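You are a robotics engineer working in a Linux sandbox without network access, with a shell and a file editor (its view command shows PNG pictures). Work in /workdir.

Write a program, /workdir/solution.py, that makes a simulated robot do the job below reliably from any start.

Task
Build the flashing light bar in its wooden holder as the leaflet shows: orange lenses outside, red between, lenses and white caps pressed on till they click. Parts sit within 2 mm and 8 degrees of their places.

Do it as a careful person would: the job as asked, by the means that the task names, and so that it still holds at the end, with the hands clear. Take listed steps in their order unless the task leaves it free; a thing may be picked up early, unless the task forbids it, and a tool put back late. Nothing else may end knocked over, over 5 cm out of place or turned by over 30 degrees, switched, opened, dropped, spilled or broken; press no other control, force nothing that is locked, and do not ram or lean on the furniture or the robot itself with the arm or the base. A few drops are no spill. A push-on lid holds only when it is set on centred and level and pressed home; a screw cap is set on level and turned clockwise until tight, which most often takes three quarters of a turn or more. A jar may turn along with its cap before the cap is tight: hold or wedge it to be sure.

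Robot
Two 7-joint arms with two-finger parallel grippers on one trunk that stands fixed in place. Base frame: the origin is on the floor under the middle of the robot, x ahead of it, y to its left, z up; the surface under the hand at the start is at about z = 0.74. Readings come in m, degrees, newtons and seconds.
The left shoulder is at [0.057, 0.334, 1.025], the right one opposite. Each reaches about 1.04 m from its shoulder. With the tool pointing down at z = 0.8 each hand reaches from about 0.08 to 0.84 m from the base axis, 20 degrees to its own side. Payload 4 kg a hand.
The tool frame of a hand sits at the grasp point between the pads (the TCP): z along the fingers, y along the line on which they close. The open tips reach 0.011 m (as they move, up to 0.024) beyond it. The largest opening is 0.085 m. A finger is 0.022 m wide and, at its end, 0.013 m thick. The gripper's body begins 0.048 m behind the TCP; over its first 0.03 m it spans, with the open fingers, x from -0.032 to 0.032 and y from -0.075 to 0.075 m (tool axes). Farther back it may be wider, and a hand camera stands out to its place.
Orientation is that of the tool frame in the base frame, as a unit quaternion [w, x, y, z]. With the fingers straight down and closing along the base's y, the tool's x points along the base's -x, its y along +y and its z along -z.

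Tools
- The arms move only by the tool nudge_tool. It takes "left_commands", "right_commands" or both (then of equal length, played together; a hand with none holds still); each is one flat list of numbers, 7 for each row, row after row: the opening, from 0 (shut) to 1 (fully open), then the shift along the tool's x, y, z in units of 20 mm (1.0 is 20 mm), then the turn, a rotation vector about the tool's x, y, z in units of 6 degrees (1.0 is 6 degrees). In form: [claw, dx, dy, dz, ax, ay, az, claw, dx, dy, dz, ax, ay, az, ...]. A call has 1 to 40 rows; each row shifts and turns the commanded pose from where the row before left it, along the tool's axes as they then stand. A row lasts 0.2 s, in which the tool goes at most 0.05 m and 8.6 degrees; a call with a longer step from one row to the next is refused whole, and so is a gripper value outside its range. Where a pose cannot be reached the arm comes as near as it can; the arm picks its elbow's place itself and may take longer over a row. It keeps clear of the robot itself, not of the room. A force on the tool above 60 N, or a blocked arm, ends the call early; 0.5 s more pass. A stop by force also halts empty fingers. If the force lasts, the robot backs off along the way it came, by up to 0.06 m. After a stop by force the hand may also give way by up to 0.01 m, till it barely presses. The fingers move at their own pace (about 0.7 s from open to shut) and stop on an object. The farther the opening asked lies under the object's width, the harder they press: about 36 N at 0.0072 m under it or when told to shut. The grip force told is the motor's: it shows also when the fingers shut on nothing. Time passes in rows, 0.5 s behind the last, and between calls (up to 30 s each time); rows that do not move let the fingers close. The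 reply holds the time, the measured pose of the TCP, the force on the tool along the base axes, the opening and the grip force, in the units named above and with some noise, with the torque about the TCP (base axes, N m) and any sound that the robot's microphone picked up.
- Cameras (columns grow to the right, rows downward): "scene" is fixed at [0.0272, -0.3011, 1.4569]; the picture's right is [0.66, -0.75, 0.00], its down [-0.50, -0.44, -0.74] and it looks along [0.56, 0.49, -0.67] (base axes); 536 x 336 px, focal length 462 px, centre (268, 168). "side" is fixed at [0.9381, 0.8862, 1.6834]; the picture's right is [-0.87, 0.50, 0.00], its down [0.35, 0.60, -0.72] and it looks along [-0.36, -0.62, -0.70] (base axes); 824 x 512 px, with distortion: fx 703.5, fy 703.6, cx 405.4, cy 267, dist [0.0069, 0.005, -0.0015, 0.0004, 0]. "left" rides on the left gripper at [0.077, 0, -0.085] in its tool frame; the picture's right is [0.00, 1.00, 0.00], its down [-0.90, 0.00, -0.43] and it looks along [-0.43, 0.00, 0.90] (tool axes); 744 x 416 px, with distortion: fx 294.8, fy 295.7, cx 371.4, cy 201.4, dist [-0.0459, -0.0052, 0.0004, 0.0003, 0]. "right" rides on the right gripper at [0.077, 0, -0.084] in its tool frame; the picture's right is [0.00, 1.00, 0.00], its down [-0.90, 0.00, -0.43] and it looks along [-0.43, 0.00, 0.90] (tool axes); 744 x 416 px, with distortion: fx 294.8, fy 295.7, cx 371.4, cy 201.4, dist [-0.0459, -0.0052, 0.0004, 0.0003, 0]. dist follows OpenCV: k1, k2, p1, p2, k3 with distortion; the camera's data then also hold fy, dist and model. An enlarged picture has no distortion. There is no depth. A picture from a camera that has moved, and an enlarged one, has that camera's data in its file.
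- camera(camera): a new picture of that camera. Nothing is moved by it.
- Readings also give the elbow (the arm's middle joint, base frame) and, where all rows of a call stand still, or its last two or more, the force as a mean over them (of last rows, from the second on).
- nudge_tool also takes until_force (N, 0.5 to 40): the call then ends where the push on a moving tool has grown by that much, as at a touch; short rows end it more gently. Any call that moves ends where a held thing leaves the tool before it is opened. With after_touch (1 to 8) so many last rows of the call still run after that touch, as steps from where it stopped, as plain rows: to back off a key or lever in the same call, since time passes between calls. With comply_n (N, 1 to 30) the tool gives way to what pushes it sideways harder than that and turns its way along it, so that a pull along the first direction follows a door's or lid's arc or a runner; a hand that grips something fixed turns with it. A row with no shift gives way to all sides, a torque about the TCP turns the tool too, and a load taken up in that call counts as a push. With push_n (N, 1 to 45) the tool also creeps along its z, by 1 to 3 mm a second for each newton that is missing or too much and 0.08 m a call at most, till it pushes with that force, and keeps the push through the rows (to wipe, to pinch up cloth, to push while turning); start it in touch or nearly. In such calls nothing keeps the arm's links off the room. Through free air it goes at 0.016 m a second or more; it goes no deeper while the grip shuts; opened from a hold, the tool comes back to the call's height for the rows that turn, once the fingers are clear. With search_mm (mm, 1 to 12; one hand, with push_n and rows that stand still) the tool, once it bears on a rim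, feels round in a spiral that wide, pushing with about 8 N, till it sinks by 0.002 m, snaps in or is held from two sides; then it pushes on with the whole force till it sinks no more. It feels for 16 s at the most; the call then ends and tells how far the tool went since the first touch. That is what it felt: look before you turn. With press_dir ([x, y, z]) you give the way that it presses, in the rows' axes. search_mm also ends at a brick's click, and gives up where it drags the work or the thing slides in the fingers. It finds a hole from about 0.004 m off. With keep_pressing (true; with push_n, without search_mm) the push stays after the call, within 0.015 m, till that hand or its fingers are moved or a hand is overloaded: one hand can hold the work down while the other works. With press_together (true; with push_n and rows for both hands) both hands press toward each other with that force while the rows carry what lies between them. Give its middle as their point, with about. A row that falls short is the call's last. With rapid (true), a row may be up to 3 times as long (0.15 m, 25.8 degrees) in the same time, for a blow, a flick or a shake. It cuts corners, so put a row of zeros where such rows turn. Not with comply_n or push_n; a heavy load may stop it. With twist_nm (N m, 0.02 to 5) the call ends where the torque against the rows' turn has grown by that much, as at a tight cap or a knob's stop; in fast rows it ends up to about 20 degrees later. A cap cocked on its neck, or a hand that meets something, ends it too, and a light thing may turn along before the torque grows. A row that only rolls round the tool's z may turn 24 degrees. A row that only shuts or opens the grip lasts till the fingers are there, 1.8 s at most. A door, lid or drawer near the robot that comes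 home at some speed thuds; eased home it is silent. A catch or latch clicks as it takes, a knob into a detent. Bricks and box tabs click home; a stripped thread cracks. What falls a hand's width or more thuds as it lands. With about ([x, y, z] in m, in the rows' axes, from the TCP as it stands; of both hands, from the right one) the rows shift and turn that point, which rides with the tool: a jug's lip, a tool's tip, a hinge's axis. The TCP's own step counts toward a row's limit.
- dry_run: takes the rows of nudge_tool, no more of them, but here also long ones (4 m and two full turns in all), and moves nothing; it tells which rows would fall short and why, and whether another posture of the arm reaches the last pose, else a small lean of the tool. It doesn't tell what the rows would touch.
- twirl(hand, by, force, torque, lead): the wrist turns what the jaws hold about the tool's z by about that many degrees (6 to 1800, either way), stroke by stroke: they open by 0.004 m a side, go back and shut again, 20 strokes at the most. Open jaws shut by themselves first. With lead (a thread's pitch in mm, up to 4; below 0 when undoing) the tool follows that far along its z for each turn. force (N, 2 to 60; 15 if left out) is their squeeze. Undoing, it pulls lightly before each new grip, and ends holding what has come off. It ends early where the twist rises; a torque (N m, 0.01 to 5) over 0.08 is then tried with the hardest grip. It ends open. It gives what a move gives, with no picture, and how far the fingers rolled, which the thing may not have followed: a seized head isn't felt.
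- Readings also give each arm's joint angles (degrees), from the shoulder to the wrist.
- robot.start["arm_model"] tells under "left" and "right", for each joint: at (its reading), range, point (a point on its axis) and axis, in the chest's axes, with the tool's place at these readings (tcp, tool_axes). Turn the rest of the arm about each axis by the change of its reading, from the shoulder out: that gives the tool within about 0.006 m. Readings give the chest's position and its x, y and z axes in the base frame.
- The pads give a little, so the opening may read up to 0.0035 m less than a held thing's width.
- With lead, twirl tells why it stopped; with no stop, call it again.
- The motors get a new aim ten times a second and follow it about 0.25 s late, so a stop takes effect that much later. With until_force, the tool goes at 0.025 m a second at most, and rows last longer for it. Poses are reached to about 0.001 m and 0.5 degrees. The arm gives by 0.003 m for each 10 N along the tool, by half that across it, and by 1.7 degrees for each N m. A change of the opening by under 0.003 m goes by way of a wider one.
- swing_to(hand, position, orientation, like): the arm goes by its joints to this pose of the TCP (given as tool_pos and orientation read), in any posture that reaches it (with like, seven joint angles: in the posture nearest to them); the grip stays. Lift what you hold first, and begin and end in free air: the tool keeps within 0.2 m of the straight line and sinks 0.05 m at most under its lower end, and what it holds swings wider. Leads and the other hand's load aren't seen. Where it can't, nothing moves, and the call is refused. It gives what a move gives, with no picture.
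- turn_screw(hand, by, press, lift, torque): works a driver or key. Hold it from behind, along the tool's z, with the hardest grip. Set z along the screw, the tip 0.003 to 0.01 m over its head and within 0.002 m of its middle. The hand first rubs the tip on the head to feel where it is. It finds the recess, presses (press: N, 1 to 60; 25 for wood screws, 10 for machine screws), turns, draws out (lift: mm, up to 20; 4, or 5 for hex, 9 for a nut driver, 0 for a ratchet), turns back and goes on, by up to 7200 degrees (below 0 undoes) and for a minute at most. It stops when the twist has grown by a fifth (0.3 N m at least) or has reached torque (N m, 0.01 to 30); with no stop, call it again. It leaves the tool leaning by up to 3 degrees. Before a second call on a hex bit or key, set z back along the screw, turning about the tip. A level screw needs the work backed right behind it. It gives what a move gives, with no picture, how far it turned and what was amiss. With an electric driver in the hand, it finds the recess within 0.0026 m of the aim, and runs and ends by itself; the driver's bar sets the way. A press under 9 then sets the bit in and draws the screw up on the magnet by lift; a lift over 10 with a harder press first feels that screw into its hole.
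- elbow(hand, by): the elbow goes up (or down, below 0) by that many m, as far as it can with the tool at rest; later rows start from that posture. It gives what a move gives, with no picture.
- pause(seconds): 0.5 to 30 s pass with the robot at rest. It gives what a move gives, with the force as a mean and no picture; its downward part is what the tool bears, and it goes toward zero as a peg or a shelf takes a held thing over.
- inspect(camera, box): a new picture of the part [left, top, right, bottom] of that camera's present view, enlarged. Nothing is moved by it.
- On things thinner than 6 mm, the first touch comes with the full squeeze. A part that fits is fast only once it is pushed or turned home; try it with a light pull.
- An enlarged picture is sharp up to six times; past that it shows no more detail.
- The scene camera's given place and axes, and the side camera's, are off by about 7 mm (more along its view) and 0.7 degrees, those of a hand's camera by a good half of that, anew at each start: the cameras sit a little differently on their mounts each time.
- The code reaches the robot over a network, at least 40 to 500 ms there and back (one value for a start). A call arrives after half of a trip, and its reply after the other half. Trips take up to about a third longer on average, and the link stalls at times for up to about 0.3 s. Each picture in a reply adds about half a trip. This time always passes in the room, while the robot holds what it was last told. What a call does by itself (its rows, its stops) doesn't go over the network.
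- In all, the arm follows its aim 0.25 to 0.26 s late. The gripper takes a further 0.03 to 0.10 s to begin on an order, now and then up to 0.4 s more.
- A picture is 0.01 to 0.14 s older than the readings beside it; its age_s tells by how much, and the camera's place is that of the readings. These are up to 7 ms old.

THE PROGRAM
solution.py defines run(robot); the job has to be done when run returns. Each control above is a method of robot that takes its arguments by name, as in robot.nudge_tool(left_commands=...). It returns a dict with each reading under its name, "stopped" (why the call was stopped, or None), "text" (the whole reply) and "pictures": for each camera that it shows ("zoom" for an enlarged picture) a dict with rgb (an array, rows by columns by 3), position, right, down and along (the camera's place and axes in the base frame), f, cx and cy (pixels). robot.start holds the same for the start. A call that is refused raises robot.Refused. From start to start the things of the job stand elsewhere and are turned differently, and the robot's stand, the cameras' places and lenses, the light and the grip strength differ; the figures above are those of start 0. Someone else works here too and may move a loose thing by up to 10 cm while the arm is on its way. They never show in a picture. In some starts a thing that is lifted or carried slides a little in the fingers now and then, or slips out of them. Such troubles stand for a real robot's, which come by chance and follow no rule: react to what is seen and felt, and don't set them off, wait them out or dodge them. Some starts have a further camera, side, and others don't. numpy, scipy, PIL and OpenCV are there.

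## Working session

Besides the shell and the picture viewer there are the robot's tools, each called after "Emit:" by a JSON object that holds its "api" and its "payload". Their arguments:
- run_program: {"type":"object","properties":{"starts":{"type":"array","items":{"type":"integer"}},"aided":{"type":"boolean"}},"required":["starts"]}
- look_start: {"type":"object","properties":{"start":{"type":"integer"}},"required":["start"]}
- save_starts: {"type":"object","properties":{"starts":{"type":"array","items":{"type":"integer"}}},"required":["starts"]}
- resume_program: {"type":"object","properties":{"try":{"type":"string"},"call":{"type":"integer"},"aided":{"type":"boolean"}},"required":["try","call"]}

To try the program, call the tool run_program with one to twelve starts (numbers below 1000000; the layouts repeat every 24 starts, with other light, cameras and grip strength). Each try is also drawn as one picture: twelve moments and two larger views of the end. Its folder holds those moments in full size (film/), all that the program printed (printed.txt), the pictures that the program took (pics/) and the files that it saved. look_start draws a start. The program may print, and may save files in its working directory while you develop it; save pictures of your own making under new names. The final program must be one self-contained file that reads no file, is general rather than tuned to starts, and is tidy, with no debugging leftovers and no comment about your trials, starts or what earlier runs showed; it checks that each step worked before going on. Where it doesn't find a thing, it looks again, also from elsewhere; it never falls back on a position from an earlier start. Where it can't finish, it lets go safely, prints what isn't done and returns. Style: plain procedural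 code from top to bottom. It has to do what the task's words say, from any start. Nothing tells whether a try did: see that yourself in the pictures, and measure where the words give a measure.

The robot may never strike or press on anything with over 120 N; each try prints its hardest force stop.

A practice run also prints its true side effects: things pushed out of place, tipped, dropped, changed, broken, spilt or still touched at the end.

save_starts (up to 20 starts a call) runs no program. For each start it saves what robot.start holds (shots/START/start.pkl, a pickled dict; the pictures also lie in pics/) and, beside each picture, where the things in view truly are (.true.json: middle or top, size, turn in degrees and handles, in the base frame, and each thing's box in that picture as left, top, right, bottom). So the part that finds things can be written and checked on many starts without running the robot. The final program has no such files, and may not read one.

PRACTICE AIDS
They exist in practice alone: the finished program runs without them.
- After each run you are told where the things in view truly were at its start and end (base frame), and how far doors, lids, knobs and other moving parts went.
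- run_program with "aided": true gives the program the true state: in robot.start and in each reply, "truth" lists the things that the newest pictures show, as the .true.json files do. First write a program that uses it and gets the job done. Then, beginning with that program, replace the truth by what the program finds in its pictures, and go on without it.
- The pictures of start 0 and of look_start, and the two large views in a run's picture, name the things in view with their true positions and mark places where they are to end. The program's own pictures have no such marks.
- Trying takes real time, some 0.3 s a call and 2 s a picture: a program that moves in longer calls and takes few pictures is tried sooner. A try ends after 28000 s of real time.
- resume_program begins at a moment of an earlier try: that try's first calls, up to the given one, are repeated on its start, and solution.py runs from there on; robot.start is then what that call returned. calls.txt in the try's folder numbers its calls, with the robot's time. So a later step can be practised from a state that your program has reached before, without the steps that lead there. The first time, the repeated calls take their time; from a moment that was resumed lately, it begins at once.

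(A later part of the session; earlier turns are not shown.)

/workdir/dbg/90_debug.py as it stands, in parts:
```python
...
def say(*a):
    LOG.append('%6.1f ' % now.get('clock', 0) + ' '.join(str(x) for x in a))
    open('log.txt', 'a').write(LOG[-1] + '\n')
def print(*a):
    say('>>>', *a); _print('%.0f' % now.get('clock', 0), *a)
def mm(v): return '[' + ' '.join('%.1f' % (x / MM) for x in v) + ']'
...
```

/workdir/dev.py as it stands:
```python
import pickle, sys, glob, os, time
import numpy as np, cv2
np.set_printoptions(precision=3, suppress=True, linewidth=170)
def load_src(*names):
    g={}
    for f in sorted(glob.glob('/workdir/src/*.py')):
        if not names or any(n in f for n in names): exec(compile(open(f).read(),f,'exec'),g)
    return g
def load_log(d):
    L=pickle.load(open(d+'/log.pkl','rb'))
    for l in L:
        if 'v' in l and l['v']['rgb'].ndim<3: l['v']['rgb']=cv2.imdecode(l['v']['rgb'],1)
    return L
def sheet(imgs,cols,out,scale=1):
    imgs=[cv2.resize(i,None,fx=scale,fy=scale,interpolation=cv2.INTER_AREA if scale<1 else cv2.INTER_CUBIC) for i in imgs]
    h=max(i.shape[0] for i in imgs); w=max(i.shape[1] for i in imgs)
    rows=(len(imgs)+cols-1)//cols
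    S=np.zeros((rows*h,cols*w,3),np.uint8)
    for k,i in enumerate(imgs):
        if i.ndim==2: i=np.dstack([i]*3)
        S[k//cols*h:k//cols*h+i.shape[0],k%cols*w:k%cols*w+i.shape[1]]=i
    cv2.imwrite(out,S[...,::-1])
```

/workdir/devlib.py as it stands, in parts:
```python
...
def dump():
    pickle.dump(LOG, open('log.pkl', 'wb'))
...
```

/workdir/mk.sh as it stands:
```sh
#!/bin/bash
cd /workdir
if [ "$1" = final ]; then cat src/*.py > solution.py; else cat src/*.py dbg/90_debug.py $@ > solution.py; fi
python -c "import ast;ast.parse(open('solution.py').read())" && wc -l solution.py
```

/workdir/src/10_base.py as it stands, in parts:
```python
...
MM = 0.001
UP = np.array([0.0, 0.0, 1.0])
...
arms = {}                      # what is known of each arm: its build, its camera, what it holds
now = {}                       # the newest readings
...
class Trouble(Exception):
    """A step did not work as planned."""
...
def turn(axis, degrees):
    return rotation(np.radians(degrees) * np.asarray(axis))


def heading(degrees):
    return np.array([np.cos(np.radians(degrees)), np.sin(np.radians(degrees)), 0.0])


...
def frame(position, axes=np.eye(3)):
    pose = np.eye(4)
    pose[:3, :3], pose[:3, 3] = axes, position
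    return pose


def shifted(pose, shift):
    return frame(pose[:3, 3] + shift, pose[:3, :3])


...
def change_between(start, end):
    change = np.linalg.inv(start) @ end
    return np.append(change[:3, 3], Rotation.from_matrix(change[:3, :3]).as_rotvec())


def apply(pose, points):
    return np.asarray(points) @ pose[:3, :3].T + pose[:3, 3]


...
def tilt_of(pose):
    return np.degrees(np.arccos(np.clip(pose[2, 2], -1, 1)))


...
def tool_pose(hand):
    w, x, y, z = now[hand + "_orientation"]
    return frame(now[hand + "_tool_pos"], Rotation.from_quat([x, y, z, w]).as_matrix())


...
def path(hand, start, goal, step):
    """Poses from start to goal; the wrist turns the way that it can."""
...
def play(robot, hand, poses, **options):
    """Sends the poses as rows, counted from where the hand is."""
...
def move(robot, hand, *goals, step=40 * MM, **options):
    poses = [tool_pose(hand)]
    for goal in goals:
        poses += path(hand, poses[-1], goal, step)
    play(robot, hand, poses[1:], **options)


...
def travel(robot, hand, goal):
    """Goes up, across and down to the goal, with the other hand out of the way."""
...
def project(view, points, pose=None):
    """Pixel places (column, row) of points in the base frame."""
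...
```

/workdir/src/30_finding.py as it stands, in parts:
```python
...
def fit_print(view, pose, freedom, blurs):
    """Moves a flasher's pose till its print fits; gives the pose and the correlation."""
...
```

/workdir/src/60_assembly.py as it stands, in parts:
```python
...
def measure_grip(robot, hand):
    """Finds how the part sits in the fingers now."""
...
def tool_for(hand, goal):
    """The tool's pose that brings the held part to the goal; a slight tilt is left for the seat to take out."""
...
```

View /workdir/tmp/a.png

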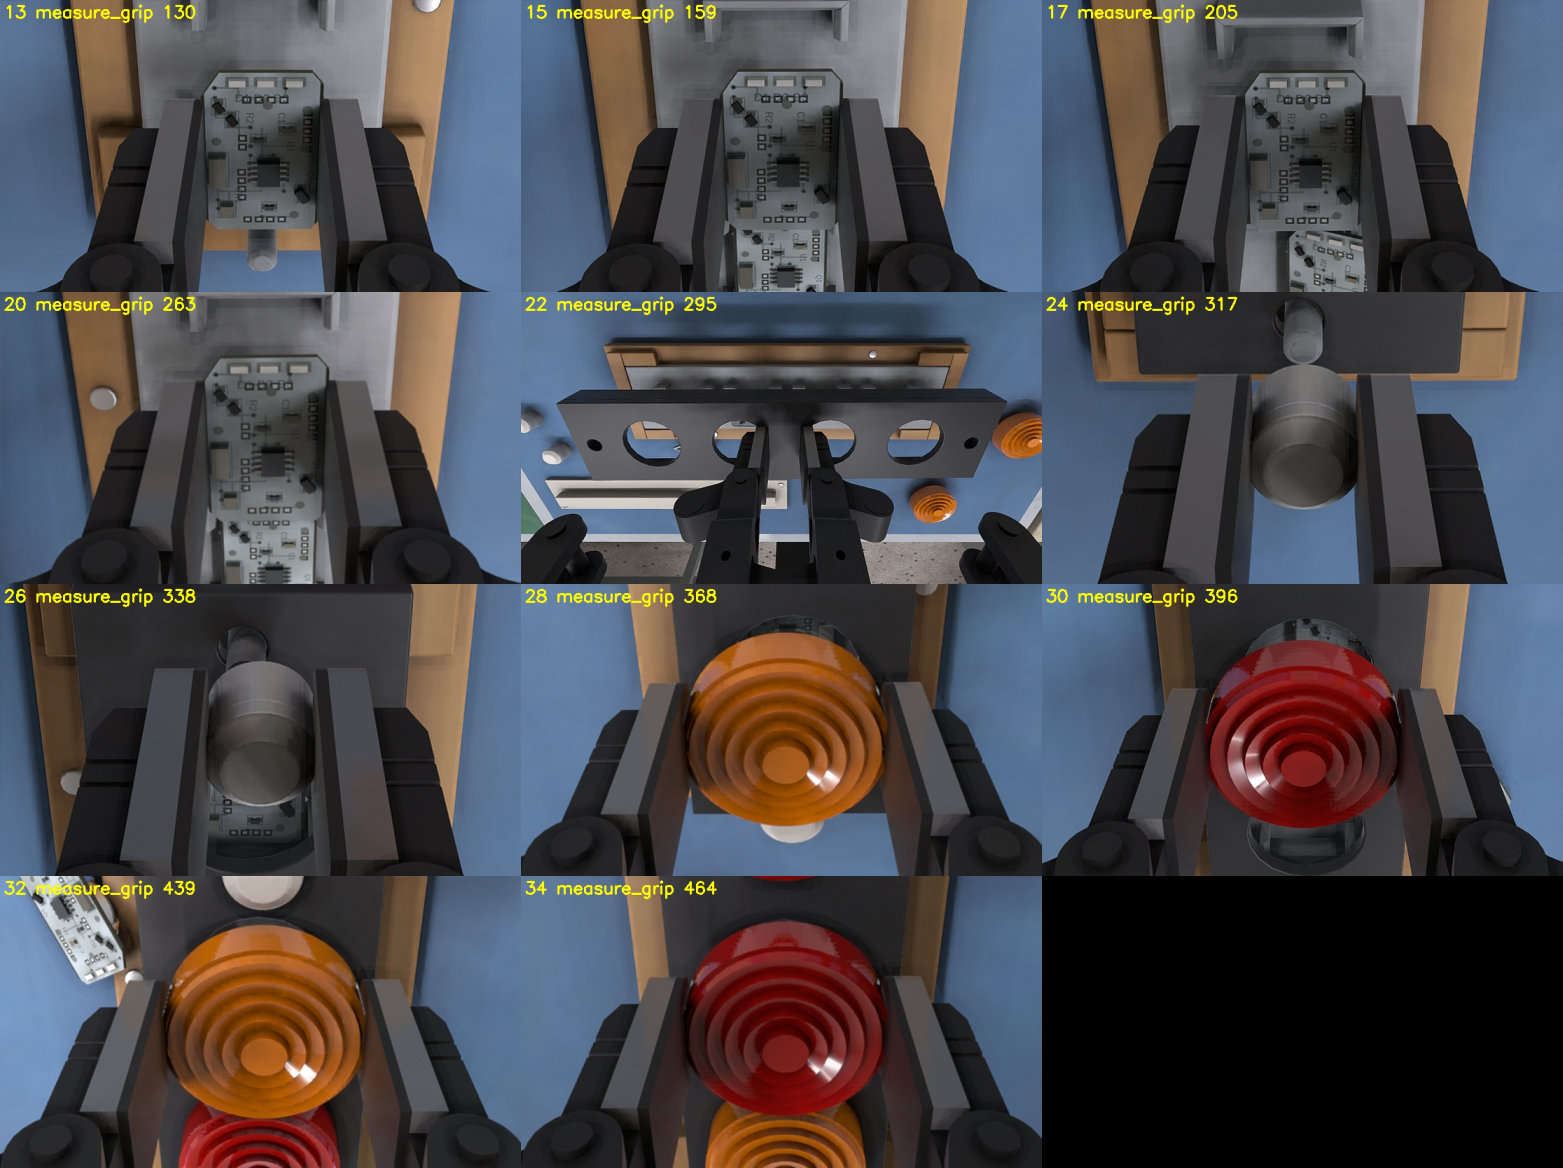

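```bash
cd /workdir; cat > g1.py <<'E'
from dev import *
G=load_src(); globals().update(G)
for s in (0,1,2,5):
    L=load_log('runs/016_start%d'%s)
    for k,l in enumerate(L):
        if l['tag']=='measure_grip' and l['kind']=='flasher':
            v=l['v']; T=v['tool']; prior=T@l['grip']
            tr=[t for t in l['truth'] if 'flasher' in t['name']]
            if k==13 and s==0: print(tr[0]); print([t for t in l['truth'] if 'plate' in t['name'] or 'holder' in t['name']])
            key=[q for q in tr[0] if q in('middle','position','pos')][0]
            t=min(tr,key=lambda t:np.linalg.norm(np.array(t[key])-prior[:3,3]))
            loc=apply(np.linalg.inv(T),np.array(t[key])-UP*.003)/MM
            out=[]
            for fz in (1.5,0.1):
                p,q=fit_print(v,prior,(3,0.5,fz,1,8,1),(1.0,0.5)); p,q=fit_print(v,p,(3,1,fz,1,8,1),(0.5,0.25))
                out.append('%s q%.2f'%(((np.linalg.inv(T)@p)[:3,3]/MM).round(1),q))
            print(s,k,l['hand'],'truth',loc.round(1),'prior',(l['grip'][:3,3]/MM).round(1),*out)
E
python g1.py
```

```text
{'name': 'flasher unit', 'centre': [0.513, -0.011, 0.743], 'size': [0.034, 0.021, 0.006], 'yaw': 75.0, 'tilt': 0, 'foot_top_z': [0.74, 0.746]}
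[{'name': 'grey back plate', 'centre': [0.575, 0.055, 0.763], 'size': [0.226, 0.052, 0.03], 'yaw': -90.0, 'tilt': 0, 'foot_top_z': [0.748, 0.778]}]Traceback (most recent call last):
  File "/workdir/g1.py", line 10, in <module>
    key=[q for q in tr[0] if q in('middle','position','pos')][0]
        ~~~~~~~~~~~~~~~~~~~~~~~~~~~~~~~~~~~~~~~~~~~~~~~~~~~~~^^^
IndexError: list index out of range
```

```bash
cd /workdir; sed -i "s/key=\[q for.*/key='centre'/" g1.py; python g1.py | tail -16
```

```text
0 13 left truth [ 0.1 -0.  23.6] prior [ 0.3 -0.  23.9] [ 0.3 -0.3 24.2] q0.72 [ 0.6 -0.3 23.9] q0.72
0 15 left truth [ 0.2  0.6 24.3] prior [ 0.   0.  24.1] [ 0.7 -0.3 23.8] q0.72 [ 0.5 -0.3 24.1] q0.72
0 17 left truth [-1.   0.2 24.2] prior [-0.3 -0.  23.9] [-0.3 -0.3 24.1] q0.72 [-0.2 -0.3 23.9] q0.72
0 20 right truth [-1.1  0.  24.1] prior [-0.4 -0.  23.9] [ 0.   0.2 24.5] q0.73 [ 0.5  0.2 24. ] q0.73
1 13 left truth [-1.1 -0.3 23.6] prior [ 0.   0.  24.7] [-0.8 -0.8 25.2] q0.72 [-0.4 -0.7 24.7] q0.72
1 16 right truth [-0.5  0.2 23.8] prior [ 0.   0.  24.7] [ 0.2 -0.3 24.6] q0.73 [ 0.1 -0.3 24.7] q0.73
1 19 right truth [-0.3  0.5 23.2] prior [ 0.   0.  24.8] [ 0.7 -0.3 24.4] q0.74 [ 0.4 -0.3 24.8] q0.74
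1 22 right truth [ 0.4  0.3 24. ] prior [-0.1  0.  24.5] [ 1.  -0.3 24.2] q0.73 [ 0.8 -0.3 24.5] q0.73
2 13 left truth [-1.2 -0.1 23.7] prior [-0.2 -0.  24.3] [-0.4 -0.7 24.3] q0.73 [-0.5 -0.7 24.3] q0.73
2 15 left truth [-0.9 -0.2 23.5] prior [ 0.  -0.  24.1] [-0.5 -0.8 24.6] q0.72 [-0.1 -0.8 24.2] q0.72
2 17 left truth [ 0.1  0.5 23.5] prior [ 1.4 -0.  24.2] [ 0.9 -0.8 23.9] q0.72 [ 0.6 -0.8 24.2] q0.72
2 24 left truth [-1.1  0.5 23.8] prior [ 0.2 -0.  24.2] [-0.9 -0.8 24.6] q0.73 [-0.6 -0.8 24.3] q0.73
5 13 left truth [-1.6 -0.2 24.5] prior [-1.2  0.  24. ] [-0.7 -0.5 24.9] q0.73 [-0.  -0.5 24.1] q0.72
5 16 right truth [-1.1  0.2 24. ] prior [-0.4  0.  23.8] [ 0.   0.4 22.9] q0.74 [-0.6  0.4 23.8] q0.74
5 19 right truth [ 0.5  0.2 24.3] prior [ 0.2 -0.  23.7] [ 1.1  0.4 22.7] q0.73 [ 0.4  0.4 23.7] q0.74
5 24 left truth [-1.   0.2 24.4] prior [ 0.3  0.  23.4] [ 0.5 -0.5 24.5] q0.74 [ 1.3 -0.5 23.5] q0.73
```

```bash
cd /workdir; cat > g2.py <<'E'
from dev import *
G=load_src(); globals().update(G)
rows=[]
for d in sorted(glob.glob('runs/01[3-6]_start*')):
    if not os.path.exists(d+'/log.pkl'): continue
    L=load_log(d)
    for k,l in enumerate(L):
        if l['tag'] in('look_again','survey') and l.get('truth'):
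            v=l['v']; T=v['tool']
            for t in l['truth']:
                if 'flasher' not in t['name'] or t['tilt']>1 or t['foot_top_z'][0]>.7405: continue
                P=frame(np.array(t['centre'])-UP*.003,turn(UP,t['yaw']))
                px=project(v,P[:3,3])
                if not(60<px[0]<v['rgb'].shape[1]-60 and 50<px[1]<v['rgb'].shape[0]-50): continue
                p,q=fit_print(v,P,(3,3,3,1,1,3),(1.0,0.5,.25))
                if q<.72: continue
                sight=p[:3,3]-v['pose'][:3,3]; p0=p[:3,3]+sight*(p[2,3]-.74)/-sight[2]
                e=(p[:3,3]-P[:3,3])/MM; e0=(p0-P[:3,3])/MM
                rows.append((l['tag'],d[-8:],l['hand'],e,e0,P[:3,:3],T[:3,:3],l['holder'][2,3]))
pickle.dump(rows,open('tmp/g2.pkl','wb'))
for tag in('look_again','survey'):
    R=[r for r in rows if r[0]==tag]
    for j,nm in((3,'free'),(4,'on true table')):
        A=np.vstack([np.hstack([r[5][:2,:2],r[6][:2,:2],np.eye(2)]) for r in R]); b=np.concatenate([r[j][:2] for r in R])
        x=np.linalg.lstsq(A,b,rcond=None)[0]; s=(b-A@x).std()
        print(tag,len(R),nm,'board',x[:2],'tool',x[2:4],'base',x[4:],'sd %.2f'%s,'err',s*np.sqrt(np.diag(np.linalg.pinv(A.T@A))),'z',np.mean([r[3][2] for r in R]))
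print(sorted({(r[1],round((r[7]-.74)/MM,1)) for r in rows}))
E
python g2.py
```

```text
Traceback (most recent call last):
  File "/workdir/g2.py", line 19, in <module>
    rows.append((l['tag'],d[-8:],l['hand'],e,e0,P[:3,:3],T[:3,:3],l['holder'][2,3]))
                                 ~^^^^^^^^
KeyError: 'hand'
```

```bash
cd /workdir; sed -i "s/l\['hand'\]/l.get('hand')/; s/l\['holder'\]\[2,3\]/(l['holder'][2,3] if isinstance(l['holder'],np.ndarray) else 0)/" g2.py; python g2.py
```

```text
look_again 69 free board [-0.014  0.119] tool [-0.007 -0.28 ] base [ 0.53  -0.276] sd 0.63 err [0.078 0.078 0.081 0.081 0.08  0.08 ] z -0.47909912096480245
look_again 69 on true table board [0.109 0.114] tool [ 0.141 -0.277] base [ 0.548 -0.299] sd 0.65 err [0.08  0.08  0.083 0.082 0.081 0.081] z -0.47909912096480245
survey 29 free board [0.069 0.123] tool [ 59.717 -45.477] base [59.797 45.609] sd 0.84 err [ 0.168  0.164 36.456 45.807 36.435 45.804] z -0.3941937195248215
survey 29 on true table board [-0.093 -0.055] tool [-10.517 -16.936] base [-10.626  17.188] sd 0.81 err [ 0.161  0.158 35.032 44.017 35.012 44.015] z -0.3941937195248215
[('3_start0', np.float64(0.1)), ('3_start0', np.float64(0.2)), ('3_start1', np.float64(-0.1)), ('3_start1', np.float64(0.1)), ('3_start2', np.float64(0.1)), ('3_start2', np.float64(0.3)), ('3_start5', np.float64(-0.4)), ('3_start5', np.float64(-0.3)), ('6_start0', np.float64(0.2)), ('6_start0', np.float64(0.3)), ('6_start1', np.float64(-0.5)), ('6_start1', np.float64(-0.4)), ('6_start2', np.float64(-0.0)), ('6_start5', np.float64(0.3))]
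```

```bash
cd /workdir; cat > dbg/x1.py <<'E'

RNG = np.random.default_rng(1)
COUNT = [0]
def off(hand, tool): return change_between(tool, tool_pose(hand))[:3] * [1, 1, -1]
def at(tool, x, y, z): return tool @ frame(np.array([x, y, -z]) * MM)
def fit_in(robot, hand, seat, goal):
    load = arms[hand]["load"]
    g0 = load['grip'].copy()
    while COUNT[0] < 30:
        travel(robot, hand, shifted(tool_for(hand, goal), UP * 18 * MM))
        measure_grip(robot, hand)
        load['grip'][1:3, 3] = g0[1:3, 3]
        true = tool_for(hand, goal)
        if tilt_of(true) < 176: raise Trouble('askew')
        method = ('peck', 'wig3', 'wig5')[COUNT[0] % 3]; COUNT[0] += 1
        b = RNG.normal(0, .5, 2)
        tool = at(true, *b, 0)
        t0 = now['clock']; tr = []
        move(robot, hand, at(tool, 0, 0, 10))
        for k in range(8 if method == 'peck' else 1):
            o = RNG.normal(0, .4, 2) * (k > 1)
            play(robot, hand, [at(tool, *o, z) for z in (9.5, 8.7, 7.9, 7.1, 6.3, 5.5, 3.5, 1.5, -0.5, -2)], until_force=2.5)
            tr.append(mm(off(hand, true)))
            if off(hand, tool)[2] < 2 * MM: break
        if method != 'peck':
            for r in (0.7, 1.2, 1.2):
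                if off(hand, tool)[2] < 2 * MM: break
                z = off(hand, tool)[2] / MM
                play(robot, hand, [at(tool, *(heading(a) * r)[:2], z) for a in range(0, 361, 45)] + [at(tool, 0, 0, z)], push_n=int(method[-1]))
                tr.append(mm(off(hand, true)) + str(now[hand + '_ft_force']))
        say('RES', method, 'ok' if off(hand, tool)[2] < 2 * MM else 'FAIL', '%.1fs' % (now['clock'] - t0), *tr)
        move(robot, hand, shifted(tool_pose(hand), UP * 14 * MM), step=5 * MM)
    raise KeyError('done')
E
./mk.sh dbg/x1.py
```

```text
1261 solution.py
```

Emit:
{"api": "run_program", "payload": {"starts": [1,2], "aided": true}}

```text
start 1: the program ran to its end; ended at 484 s after 237 calls; force stops 0; side effects: bar module1 is still touched; picture: runs/017_start1/film.png
truly, at the start (base frame, m): flasher unit middle [0.539, 0.255, 0.743], turned 26.0 degrees; flasher unit middle [0.851, 0.136, 0.743], turned -32.0 degrees; flasher unit middle [0.523, 0.209, 0.743], turned 5.0 degrees; flasher unit middle [0.52, -0.007, 0.743], turned 136.0 degrees; black front cover middle [0.826, -0.095, 0.748], turned -82.0 degrees; white post cap middle [0.738, 0.08, 0.747], turned -61.0 degrees; white post cap middle [0.757, 0.12, 0.747], turned -129.0 degrees; orange lens middle [0.558, -0.186, 0.75], turned -96.0 degrees; red lens middle [0.573, -0.122, 0.75], turned 62.0 degrees; red lens middle [0.705, -0.209, 0.75], turned -86.0 degrees; orange lens middle [0.551, -0.266, 0.75], turned -79.0 degrees; red signal lamp middle [0.54, 0.31, 0.752], turned -89.0 degrees; grey back plate middle [0.675, -0.045, 0.763], turned -90.0 degrees; yellow t-shirt middle [0.629, -0.475, 0.778]; teal round cell middle [0.6, 0.295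, 0.751], turned -90.0 degrees; green signal lamp middle [0.54, 0.36, 0.752], turned -85.0 degrees
truly, at the end (base frame, m): flasher unit middle [0.676, 0.029, 0.775], turned -90.0 degrees; flasher unit middle [0.851, 0.136, 0.743], turned -32.0 degrees; flasher unit middle [0.523, 0.209, 0.743], turned 5.0 degrees; flasher unit middle [0.52, -0.007, 0.743], turned 136.0 degrees; black front cover middle [0.826, -0.095, 0.748], turned -82.0 degrees; white post cap middle [0.738, 0.08, 0.747], turned -61.0 degrees; white post cap middle [0.757, 0.12, 0.747], turned -129.0 degrees; orange lens middle [0.558, -0.186, 0.75], turned -96.0 degrees; red lens middle [0.573, -0.122, 0.75], turned 62.0 degrees; red lens middle [0.705, -0.209, 0.75], turned -86.0 degrees; orange lens middle [0.551, -0.266, 0.75], turned -79.0 degrees; grey back plate middle [0.676, -0.045, 0.763], turned -90.0 degrees; spacer sleeve middle [0.73, 0.258, 0.756], turned -90.0 degrees; black thumb nut middle [0.805, 0.252, 0.747], turned -90.0 degrees; teal round cell middle [0.65, 0.295, 0.751], turned -90.0 degrees; teal round cell middle [0.6, 0.295, 0.751], turned -90.0 degrees
484 Traceback (most recent call last):
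  File "solution.py", line 1222, in run
    _run(robot)
    ~~~~^^^^^^^
  File "solution.py", line 1159, in run
    if not fill(robot, seats):
           ~~~~^^^^^^^^^^^^^^
  File "solution.py", line 1140, in fill
    fit_in(robot, plan["hand"], plan["seat"], plan["goal"])
    ~~~~~~^^^^^^^^^^^^^^^^^^^^^^^^^^^^^^^^^^^^^^^^^^^^^^^^^
  File "solution.py", line 1261, in fit_in
    raise KeyError('done')
KeyError: 'done'

start 2: the program ran to its end; ended at 721 s after 315 calls; force stops 0; side effects: bar module2 is still touched; picture: runs/017_start2/film.png
truly, at the start (base frame, m): flasher unit middle [0.518, 0.27, 0.755], turned 34.0 degrees; flasher unit middle [0.681, 0.264, 0.743], turned -14.0 degrees; flasher unit middle [0.765, 0.257, 0.743], turned 37.0 degrees; flasher unit middle [0.589, 0.365, 0.743], turned -176.0 degrees; black front cover middle [0.749, 0.082, 0.748], turned 82.0 degrees; white post cap middle [0.588, 0.325, 0.747], turned -56.0 degrees; white post cap middle [0.63, 0.268, 0.747], turned -79.0 degrees; orange lens middle [0.515, -0.041, 0.75], turned -75.0 degrees; red lens middle [0.505, 0.038, 0.75], turned 67.0 degrees; red lens middle [0.696, -0.079, 0.75], turned 133.0 degrees; orange lens middle [0.484, -0.111, 0.75], turned -64.0 degrees; teal round cell middle [0.55, 0.445, 0.751], turned -90.0 degrees; red signal lamp middle [0.49, 0.46, 0.752], turned -89.0 degrees; teal round cell middle [0.6, 0.445, 0.751], turned -90.0 degrees; spacer sleeve middle [0.68, 0.408, 0.756], turned -90.0 degrees; green signal lamp middle [0.49, 0.51, 0.752], turned -85.0 degrees
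truly, at the end (base frame, m): flasher unit middle [0.518, 0.27, 0.755], turned 34.0 degrees; flasher unit middle [0.624, 0.178, 0.771], turned -90.0 degrees; flasher unit middle [0.765, 0.257, 0.743], turned 37.0 degrees; flasher unit middle [0.589, 0.365, 0.743], turned -176.0 degrees; black front cover middle [0.749, 0.082, 0.748], turned 82.0 degrees; white post cap middle [0.588, 0.325, 0.747], turned -56.0 degrees; white post cap middle [0.63, 0.268, 0.747], turned -79.0 degrees; orange lens middle [0.515, -0.041, 0.75], turned -75.0 degrees; red lens middle [0.505, 0.038, 0.75], turned 67.0 degrees; red lens middle [0.696, -0.079, 0.75], turned 133.0 degrees; orange lens middle [0.484, -0.111, 0.75], turned -64.0 degrees; grey back plate middle [0.624, 0.104, 0.763], turned -90.0 degrees; spacer sleeve middle [0.68, 0.408, 0.756], turned -90.0 degrees; black thumb nut middle [0.755, 0.402, 0.747], turned -90.0 degrees; teal round cell middle [0.6, 0.445, 0.751], turned -90.0 degrees; teal round cell middle [0.55, 0.445, 0.751], turned -90.0 degrees
721 Traceback (most recent call last):
  File "solution.py", line 1222, in run
    _run(robot)
    ~~~~^^^^^^^
  File "solution.py", line 1159, in run
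    if not fill(robot, seats):
           ~~~~^^^^^^^^^^^^^^
  File "solution.py", line 1140, in fill
    fit_in(robot, plan["hand"], plan["seat"], plan["goal"])
    ~~~~~~^^^^^^^^^^^^^^^^^^^^^^^^^^^^^^^^^^^^^^^^^^^^^^^^^
  File "solution.py", line 1261, in fit_in
    raise KeyError('done')
KeyError: 'done'
```

```bash
cd /workdir; for s in 1 2; do grep "RES\|grip change\|Trouble" runs/017_start$s/log.txt | sed 's/.*grip change.*now/   g/; s/ q 0.*//; s/^ *[0-9.]* RES//' | tr -d '\n' | sed 's/   g/\n/g' | cut -c1-230; echo; done
```

```text
 [-0.3 -0.4 24.8] peck ok 4.8s [-0.3 0.5 -0.1]
 [-0.2 -0.4 24.6] wig3 FAIL 12.1s [0.6 0.4 7.9] [0.4 0.3 7.8][-0.6, 0.1, 3.9] [0.5 0.2 7.8][0.6, 0.3, 3.4] [0.7 0.5 7.8][0.6, 1.5, 2.2]
 [-0.1 -0.4 24.5] wig5 ok 5.1s [-0.2 0.4 -0.1]
 [-0.2 -0.4 24.6] peck ok 4.9s [-0.5 0.2 -0.0]
 [-0.1 -0.4 24.5] wig3 ok 9.1s [0.9 -1.4 7.9] [0.5 0.1 7.6][-0.1, -0.5, 3.4] [-0.5 -0.1 0.2][-0.7, -0.5, -0.2]
 [-0.2 -0.4 24.6] wig5 FAIL 11.6s [0.5 -0.5 7.7] [0.5 -0.8 7.5][-0.6, 0.8, 5.1] [0.3 -0.7 7.5][1.5, -1.0, 4.3] [0.3 -0.5 7.6][1.2, -2.0, 3.8]
 [-0.2 -0.4 24.7] peck ok 4.8s [-0.5 0.4 0.2]
 [-0.2 -0.4 24.7] wig3 FAIL 11.5s [1.0 0.5 7.8] [0.5 -0.1 7.6][0.1, 0.3, 4.1] [0.1 -0.3 7.6][1.6, 0.3, 1.9] [0.1 0.8 7.9][1.1, -0.6, 2.2]
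 [-0.2 -0.4 24.6] wig5 ok 5.4s [-0.3 0.6 -0.2]
 [-0.3 -0.4 24.8] peck ok 12.4s [1.0 -2.0 7.6] [-0.1 -0.9 8.1] [-0.4 -1.9 3.9] [0.0 -0.3 -0.1]
 [-0.2 -0.4 24.6] wig3 ok 4.9s [0.1 -0.0 -0.0]
 [-0.2 -0.4 24.6] wig5 ok 4.9s [-0.2 -0.4 -0.2]
 [-0.2 -0.4 24.6] peck ok 16.9s [0.8 -2.5 7.6] [1.0 -0.0 7.7] [-0.3 -1.1 7.7] [-0.1 -0.9 7.7] [0.7 -0.7 7.9] [0.1 0.3 7.7] [0.1 -0.5 0.1]
 [-0.1 -0.4 24.4] wig3 FAIL 11.8s [1.6 -0.7 7.9] [0.7 -0.4 7.8][0.7, -1.7, 2.6] [0.5 -0.1 7.9][1.2, -1.0, 2.3] [0.2 0.5 7.8][1.1, -1.0, 3.0]
 [-0.2 -0.4 24.6] wig5 ok 5.0s [-0.4 0.3 -0.2]
 [-0.1 -0.4 24.5] peck ok 16.8s [0.2 -0.5 7.8] [0.1 -0.0 7.7] [-0.2 -1.2 7.6] [0.3 0.7 8.0] [-0.3 0.2 7.4] [1.0 -0.6 7.7] [-0.0 -0.5 -0.2]
 [-0.2 -0.4 24.6] wig3 FAIL 12.1s [0.4 -1.4 7.8] [1.6 -1.1 7.5][0.1, 0.9, 3.2] [0.8 -0.8 7.8][0.0, 0.4, 2.5] [0.5 -1.3 7.8][0.5, -0.5, 3.5]
 [-0.2 -0.4 24.6] wig5 ok 6.8s [-0.2 0.3 7.9] [-0.4 0.1 -0.1][-0.6, 0.1, 6.0]
 [-0.2 -0.4 24.6] peck ok 4.8s [-0.8 0.1 -0.2]
 [-0.3 -0.4 24.7] wig3 ok 4.8s [0.2 -0.4 -0.2]
 [-0.3 -0.4 24.7] wig5 ok 4.9s [0.0 0.2 -0.3]
 [-0.3 -0.4 24.7] peck ok 6.9s [0.6 -0.7 7.7] [-0.1 -0.4 -0.2]
 [-0.3 -0.4 24.7] wig3 FAIL 12.3s [0.6 -0.9 7.9] [1.5 -1.1 7.8][-1.9, 0.7, 3.5] [1.0 -0.1 7.8][2.0, 0.0, 1.5] [0.6 -1.2 7.7][-1.5, -0.1, 3.0]
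 [-0.3 -0.4 24.7] wig5 FAIL 11.6s [1.3 0.2 7.9] [2.2 0.1 7.6][-0.8, 0.8, 4.4] [2.2 -0.0 7.6][-2.2, -1.0, 4.3] [2.0 -1.1 7.8][-1.0, -1.4, 4.8]
 [-0.3 -0.4 24.7] peck ok 7.4s [-0.3 -0.6 2.1] [-0.6 0.1 -0.0]
 [-0.3 -0.4 24.7] wig3 ok 11.9s [0.2 -0.8 7.7] [0.4 -1.1 7.6][-1.8, 1.3, 3.9] [-0.2 -0.2 7.7][0.5, -0.4, 2.2] [-0.0 -0.0 -0.1][-0.5, 0.1, -0.3]
 [-0.2 -0.4 24.6] wig5 ok 7.2s [-1.2 -1.1 3.3] [-0.7 -0.6 -0.1][-1.9, 0.4, 5.1]
 [-0.2 -0.4 24.6] peck ok 6.5s [0.5 -0.1 7.9] [-0.4 0.2 -0.1]
 [-0.3 -0.4 24.7] wig3 ok 12.1s [-0.0 -0.8 8.1] [1.0 -0.5 7.6][0.2, 0.1, 3.4] [-0.1 -0.6 7.8][0.7, -1.6, 2.3] [0.1 -0.0 -0.3][0.5, 0.0, 0.9]
 [-0.3 -0.4 24.7] wig5 FAIL 11.8s [0.1 0.3 7.8] [0.6 -0.5 7.9][-2.7, 1.0, 5.3] [0.2 -0.6 7.9][-1.8, 0.2, 5.0] [0.1 -0.8 7.9][-0.7, -1.0, 4.0]


 [-1.2 -0.3 24.6] peck FAIL 19.5s [0.3 0.6 8.0] [0.1 0.6 8.0] [-0.1 0.3 8.0] [0.4 0.8 7.9] [0.7 0.3 8.0] [-0.2 0.2 8.0] [-1.2 0.7 3.8] [0.6 1.2 8.0]
 [-1.1 -0.3 24.5] wig3 FAIL 13.3s [0.2 -0.3 5.0] [-0.0 -0.6 3.4][-0.3, -0.2, 2.4] [0.1 0.2 3.2][-0.7, 0.5, 2.7] [-0.9 -0.3 3.1][-0.1, 0.6, 2.9]
 [-1.0 -0.3 24.4] wig5 FAIL 13.8s [1.2 2.0 7.7] [1.3 0.4 7.6][-1.6, -1.1, 3.4] [0.7 0.3 7.6][-1.7, -0.8, 5.8] [0.6 0.3 7.6][-1.2, -1.2, 4.6]
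 [-1.2 -0.3 24.6] peck FAIL 20.3s [0.9 -0.6 8.0] [0.2 0.2 7.8] [0.2 1.0 8.0] [0.3 -0.6 8.1] [-0.6 -1.6 7.9] [-0.4 0.3 7.8] [-0.8 0.2 3.3] [-0.2 -0.7 7.9]
 [-1.1 -0.3 24.5] wig3 FAIL 12.7s [-0.1 -0.2 8.0] [-0.0 -0.1 7.9][0.7, -1.2, 2.2] [-0.9 -0.1 7.9][0.3, 0.7, 2.8] [0.1 0.1 7.6][0.1, -0.1, 1.8]
 [-1.1 -0.3 24.5] wig5 FAIL 13.1s [0.0 -0.0 8.0] [0.6 -0.6 7.8][-1.5, 2.6, 5.6] [0.5 -0.5 7.8][0.4, 0.5, 4.5] [0.6 0.4 7.9][-0.1, 0.1, 4.5]
 [-1.1 -0.3 24.5] peck FAIL 21.2s [0.0 -0.8 3.2] [-0.2 -0.5 3.3] [-0.1 -0.7 3.4] [0.2 -0.5 8.6] [0.7 -0.3 8.2] [-0.1 -0.2 7.8] [0.2 0.6 7.9] [-0.1 -0.7 3.2]
 [-1.2 -0.3 24.6] wig3 FAIL 12.9s [1.6 0.8 7.8] [0.6 -0.9 7.8][0.6, -1.3, 3.1] [0.4 -0.1 7.8][-0.1, -0.7, 3.5] [0.5 -0.0 7.8][-0.5, 1.1, 2.7]
 [-1.2 -0.3 24.6] wig5 FAIL 13.1s [0.1 -0.5 8.1] [-0.0 -0.4 7.9][1.3, 0.5, 3.2] [0.6 0.6 7.8][0.5, 0.7, 4.9] [-0.2 -0.1 8.1][0.4, 0.0, 4.4]
 [-1.1 -0.3 24.5] peck FAIL 19.0s [-0.9 -0.3 7.9] [0.1 -1.2 8.0] [0.3 1.0 7.9] [-0.0 -1.1 8.0] [0.2 0.3 7.8] [0.2 0.2 7.8] [-0.8 -1.0 3.3] [-0.0 -0.5 8.9]
 [-1.2 -0.3 24.6] wig3 FAIL 13.2s [-0.8 0.8 7.5] [-0.1 -0.7 3.1][0.2, 0.8, 3.9] [0.1 0.3 3.2][0.0, 0.8, 2.5] [-0.2 0.1 3.3][0.0, 0.3, 3.2]
 [-1.0 -0.3 24.4] wig5 FAIL 13.1s [0.7 0.1 7.9] [1.1 -0.1 7.7][-0.4, -0.1, 4.3] [0.3 0.3 7.8][0.1, -0.5, 3.8] [-0.6 0.6 7.6][1.3, -1.5, 4.3]
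 [-1.0 -0.3 24.4] peck FAIL 19.5s [0.5 -2.2 7.7] [2.4 -0.2 8.0] [-0.0 0.3 7.9] [0.8 0.8 8.0] [1.0 0.4 8.0] [0.8 0.9 7.9] [-0.4 -0.3 8.0] [1.4 -0.2 7.8]
 [-1.0 -0.3 24.4] wig3 FAIL 13.5s [-2.0 -0.0 3.9] [-1.0 1.1 3.3][0.1, 0.0, 3.3] [-1.0 0.3 3.3][0.1, -1.2, 1.2] [-1.0 0.1 3.3][0.0, -2.8, 3.0]
 [-1.5 -0.4 24.9] wig5 FAIL 13.1s [0.1 0.4 8.0] [-0.0 -0.2 7.7][-1.8, 0.3, 3.5] [-0.3 -0.1 7.6][-0.7, 0.2, 4.6] [-0.3 -0.0 7.6][0.8, -0.5, 5.6]
 [-1.1 -0.3 24.5] peck FAIL 20.5s [0.3 0.9 7.9] [0.1 0.2 7.7] [-0.3 0.2 7.9] [-0.1 -0.1 7.8] [-0.8 0.4 3.1] [-0.2 0.1 8.0] [0.6 0.7 8.0] [-0.1 -0.1 3.3]
 [-1.1 -0.3 24.5] wig3 FAIL 12.6s [0.4 -1.0 7.8] [0.5 -0.7 7.7][0.5, -1.0, 2.3] [-0.2 0.1 7.8][-0.7, 0.3, 3.8] [0.8 -0.6 7.9][-0.6, -0.5, 0.8]
 [-1.1 -0.3 24.5] wig5 FAIL 13.7s [-1.7 -1.2 3.9] [-0.1 -0.8 3.1][-1.6, 0.8, 5.4] [-0.1 -0.7 3.1][-0.1, -0.7, 5.0] [-0.5 -0.6 3.0][0.9, 0.1, 4.9]
 [-1.3 -0.3 24.7] peck FAIL 21.6s [0.6 -0.0 7.9] [-1.4 -0.0 3.8] [-1.0 1.7 3.5] [0.1 -0.5 7.9] [-0.1 -0.3 7.9] [-0.4 0.9 3.3] [-0.5 -0.0 7.9] [-0.8 0.3 7.9]
 [-1.1 -0.3 24.5] wig3 FAIL 13.1s [-1.2 -0.1 7.7] [-0.9 0.5 3.7][0.3, 0.6, 2.6] [-0.9 0.8 3.8][1.4, 1.1, 2.5] [-1.0 0.9 3.2][0.4, -1.1, 3.3]
 [-0.9 -0.3 24.3] wig5 FAIL 13.0s [1.2 1.5 7.8] [0.9 0.6 7.6][-0.6, -1.3, 3.4] [0.7 -0.1 7.9][-0.7, -0.7, 4.5] [0.2 0.1 7.8][0.1, -1.3, 4.4]
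 [-1.6 -0.4 25.1] peck FAIL 19.7s [1.8 0.2 8.1] [-0.7 1.4 7.8] [-1.0 1.6 7.7] [-0.8 1.6 7.8] [-0.0 1.2 7.9] [-0.3 0.2 7.7] [-0.1 1.4 8.1] [-0.1 1.0 8.1]
 [-1.1 -0.3 24.5] wig3 FAIL 13.2s [0.7 0.9 7.8] [1.2 1.1 7.7][-0.8, 0.8, 3.3] [0.6 1.1 7.6][-0.2, 0.0, 3.3] [0.5 1.1 7.6][0.5, 0.3, 3.2]
 [-1.2 -0.3 24.7] wig5 FAIL 13.6s [-0.9 -0.4 3.3] [-0.8 -0.5 3.2][-0.9, -0.3, 3.7] [-0.4 -1.1 3.0][1.6, -0.7, 3.5] [-0.1 -0.0 3.1][0.6, 0.3, 2.6]
 [-1.1 -0.3 24.4] peck FAIL 22.3s [-2.2 -0.8 8.1] [-1.8 0.2 3.8] [0.0 -1.7 4.0] [-0.1 -0.6 7.4] [-0.8 0.7 3.7] [-0.1 0.4 7.4] [-0.5 -0.1 3.0] [-0.1 -0.9 7.9]
 [-1.1 -0.3 24.4] wig3 FAIL 13.5s [-0.6 1.0 3.2] [-0.5 0.6 3.2][1.8, 0.5, 2.6] [-0.9 0.8 3.2][1.2, -0.4, 2.8] [-0.9 0.1 3.2][1.2, 0.1, 3.5]
 [-1.2 -0.3 24.6] wig5 FAIL 13.0s [0.1 0.4 8.1] [0.5 -0.7 7.8][-1.3, 0.7, 4.7] [0.2 -0.6 7.8][0.6, 0.2, 4.2] [0.6 0.5 7.7][-0.5, -0.2, 6.4]
 [-1.2 -0.3 24.5] peck FAIL 21.9s [0.7 -0.9 7.9] [-0.1 -0.0 3.0] [-0.2 1.2 3.2] [-0.1 -1.6 3.3] [1.6 -0.4 7.9] [-1.1 0.9 3.7] [0.0 0.5 7.2] [0.7 0.3 8.0]
 [-1.5 -0.3 25.0] wig3 FAIL 13.6s [0.9 -1.2 7.8] [0.4 -0.8 7.7][-0.1, -1.0, 2.1] [-0.0 -0.3 7.7][-0.1, 0.0, 3.0] [-0.2 -0.2 7.9][1.1, 0.1, 1.7]
 [-1.5 -0.4 25.0] wig5 FAIL 13.7s [-1.9 -0.8 3.4] [-0.8 -0.7 3.0][-0.7, -0.3, 4.9] [-0.5 -0.5 3.0][0.7, -0.4, 5.0] [-0.5 -0.2 3.0][0.5, -0.4, 3.5]
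```

```bash
cd /workdir; python - <<'E'
from dev import *
ims=[]
for d,ks in (('runs/016_start5',(20,21,22)),('runs/017_start2',(12,13,20))):
    L=load_log(d) if os.path.exists(d+'/log.pkl') else None
    for k in ks:
        im=L[k]['v']['rgb']; h,w=im.shape[:2]
        im=im[int(h*.05):int(h*.95),int(w*.25):int(w*.75)]
        ims.append((255*(im/255.)**.6).astype(np.uint8))
sheet(ims,3,'tmp/a.png',1.4)
E
```

```text
(no output)
```

View /workdir/tmp/a.png

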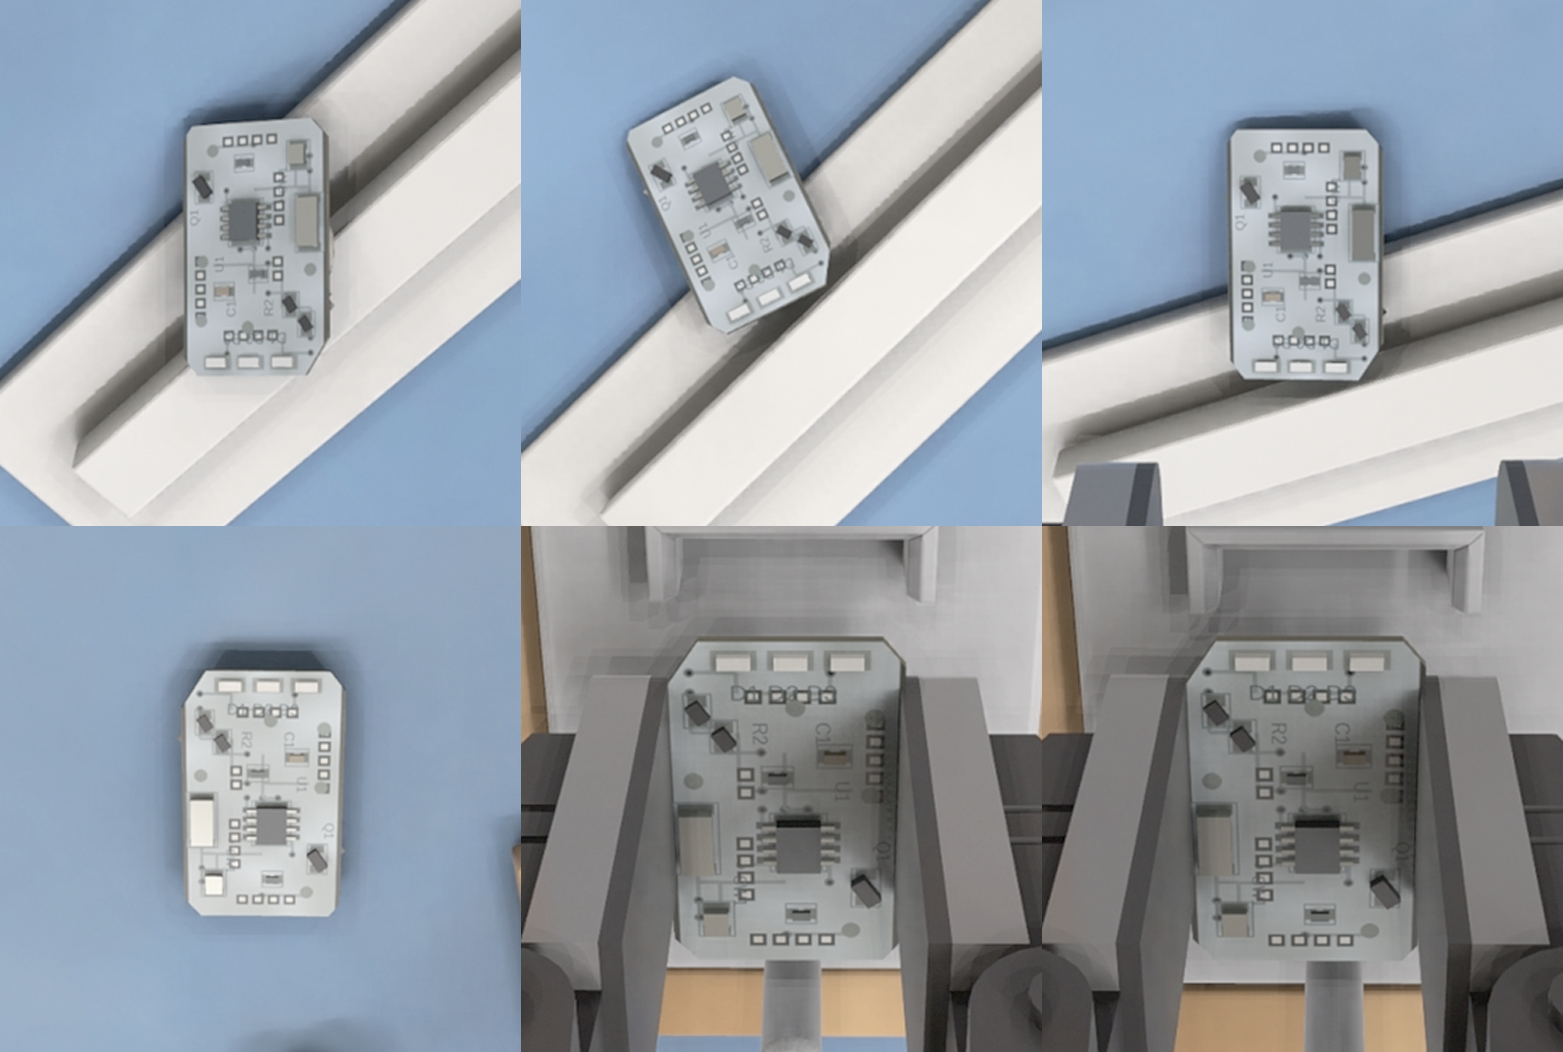

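```bash
cd /workdir; cat > g3.py <<'E'
from dev import *
G=load_src(); globals().update(G)
ims=[]
for d,k in (('017_start2',13),('017_start1',13),('016_start1',22),('016_start5',24)):
    l=load_log('runs/'+d)[k]; v=l['v']; T=v['tool']
    p,q=fit_print(v,T@l['grip'],(3,0.5,1.5,1,8,1),(1.0,0.5)); p,q=fit_print(v,p,(3,1,1.5,1,8,1),(0.5,0.25))
    print(d,change_between(T,p)[:3]/MM,v['opening'])
    S=3; im=cv2.resize((255*(v['rgb']/255.)**.6).astype(np.uint8),None,fx=S,fy=S,interpolation=cv2.INTER_CUBIC)
    def poly(P,c): cv2.polylines(im,[np.int32((project(v,P)+.5)*S*16)],True,c,1,cv2.LINE_AA,4)
    for s in(-1,1):
        w=v['opening']/2/MM
        poly(apply(T,np.array([[11,s*w,24.2],[11,s*(w+13),24.2],[11,s*(w+13),0],[11,s*w,0]])*MM),(255,0,0))
        poly(apply(T,np.array([[11,s*w,24.2],[-11,s*w,24.2],[-11,s*w,0],[11,s*w,0]])*MM),(255,255,0))
    poly(apply(p,np.array([[17,10.5,4.8],[17,-10.5,4.8],[-17,-10.5,4.8],[-17,10.5,4.8]])*MM),(0,255,0))
    c=np.int32(project(v,apply(p,[0,0,.0048]))*S)
    ims.append(im[c[1]-420:c[1]+330,c[0]-390:c[0]+390])
sheet(ims,2,'tmp/a.png',1)
E
python g3.py
```

```text
017_start2 [-1.137 -0.342 24.559] 0.0209
017_start1 [-0.275 -0.396 24.734] 0.0209
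016_start1 [ 0.981 -0.34  24.227] 0.021
016_start5 [ 0.496 -0.474 24.504] 0.0208
```

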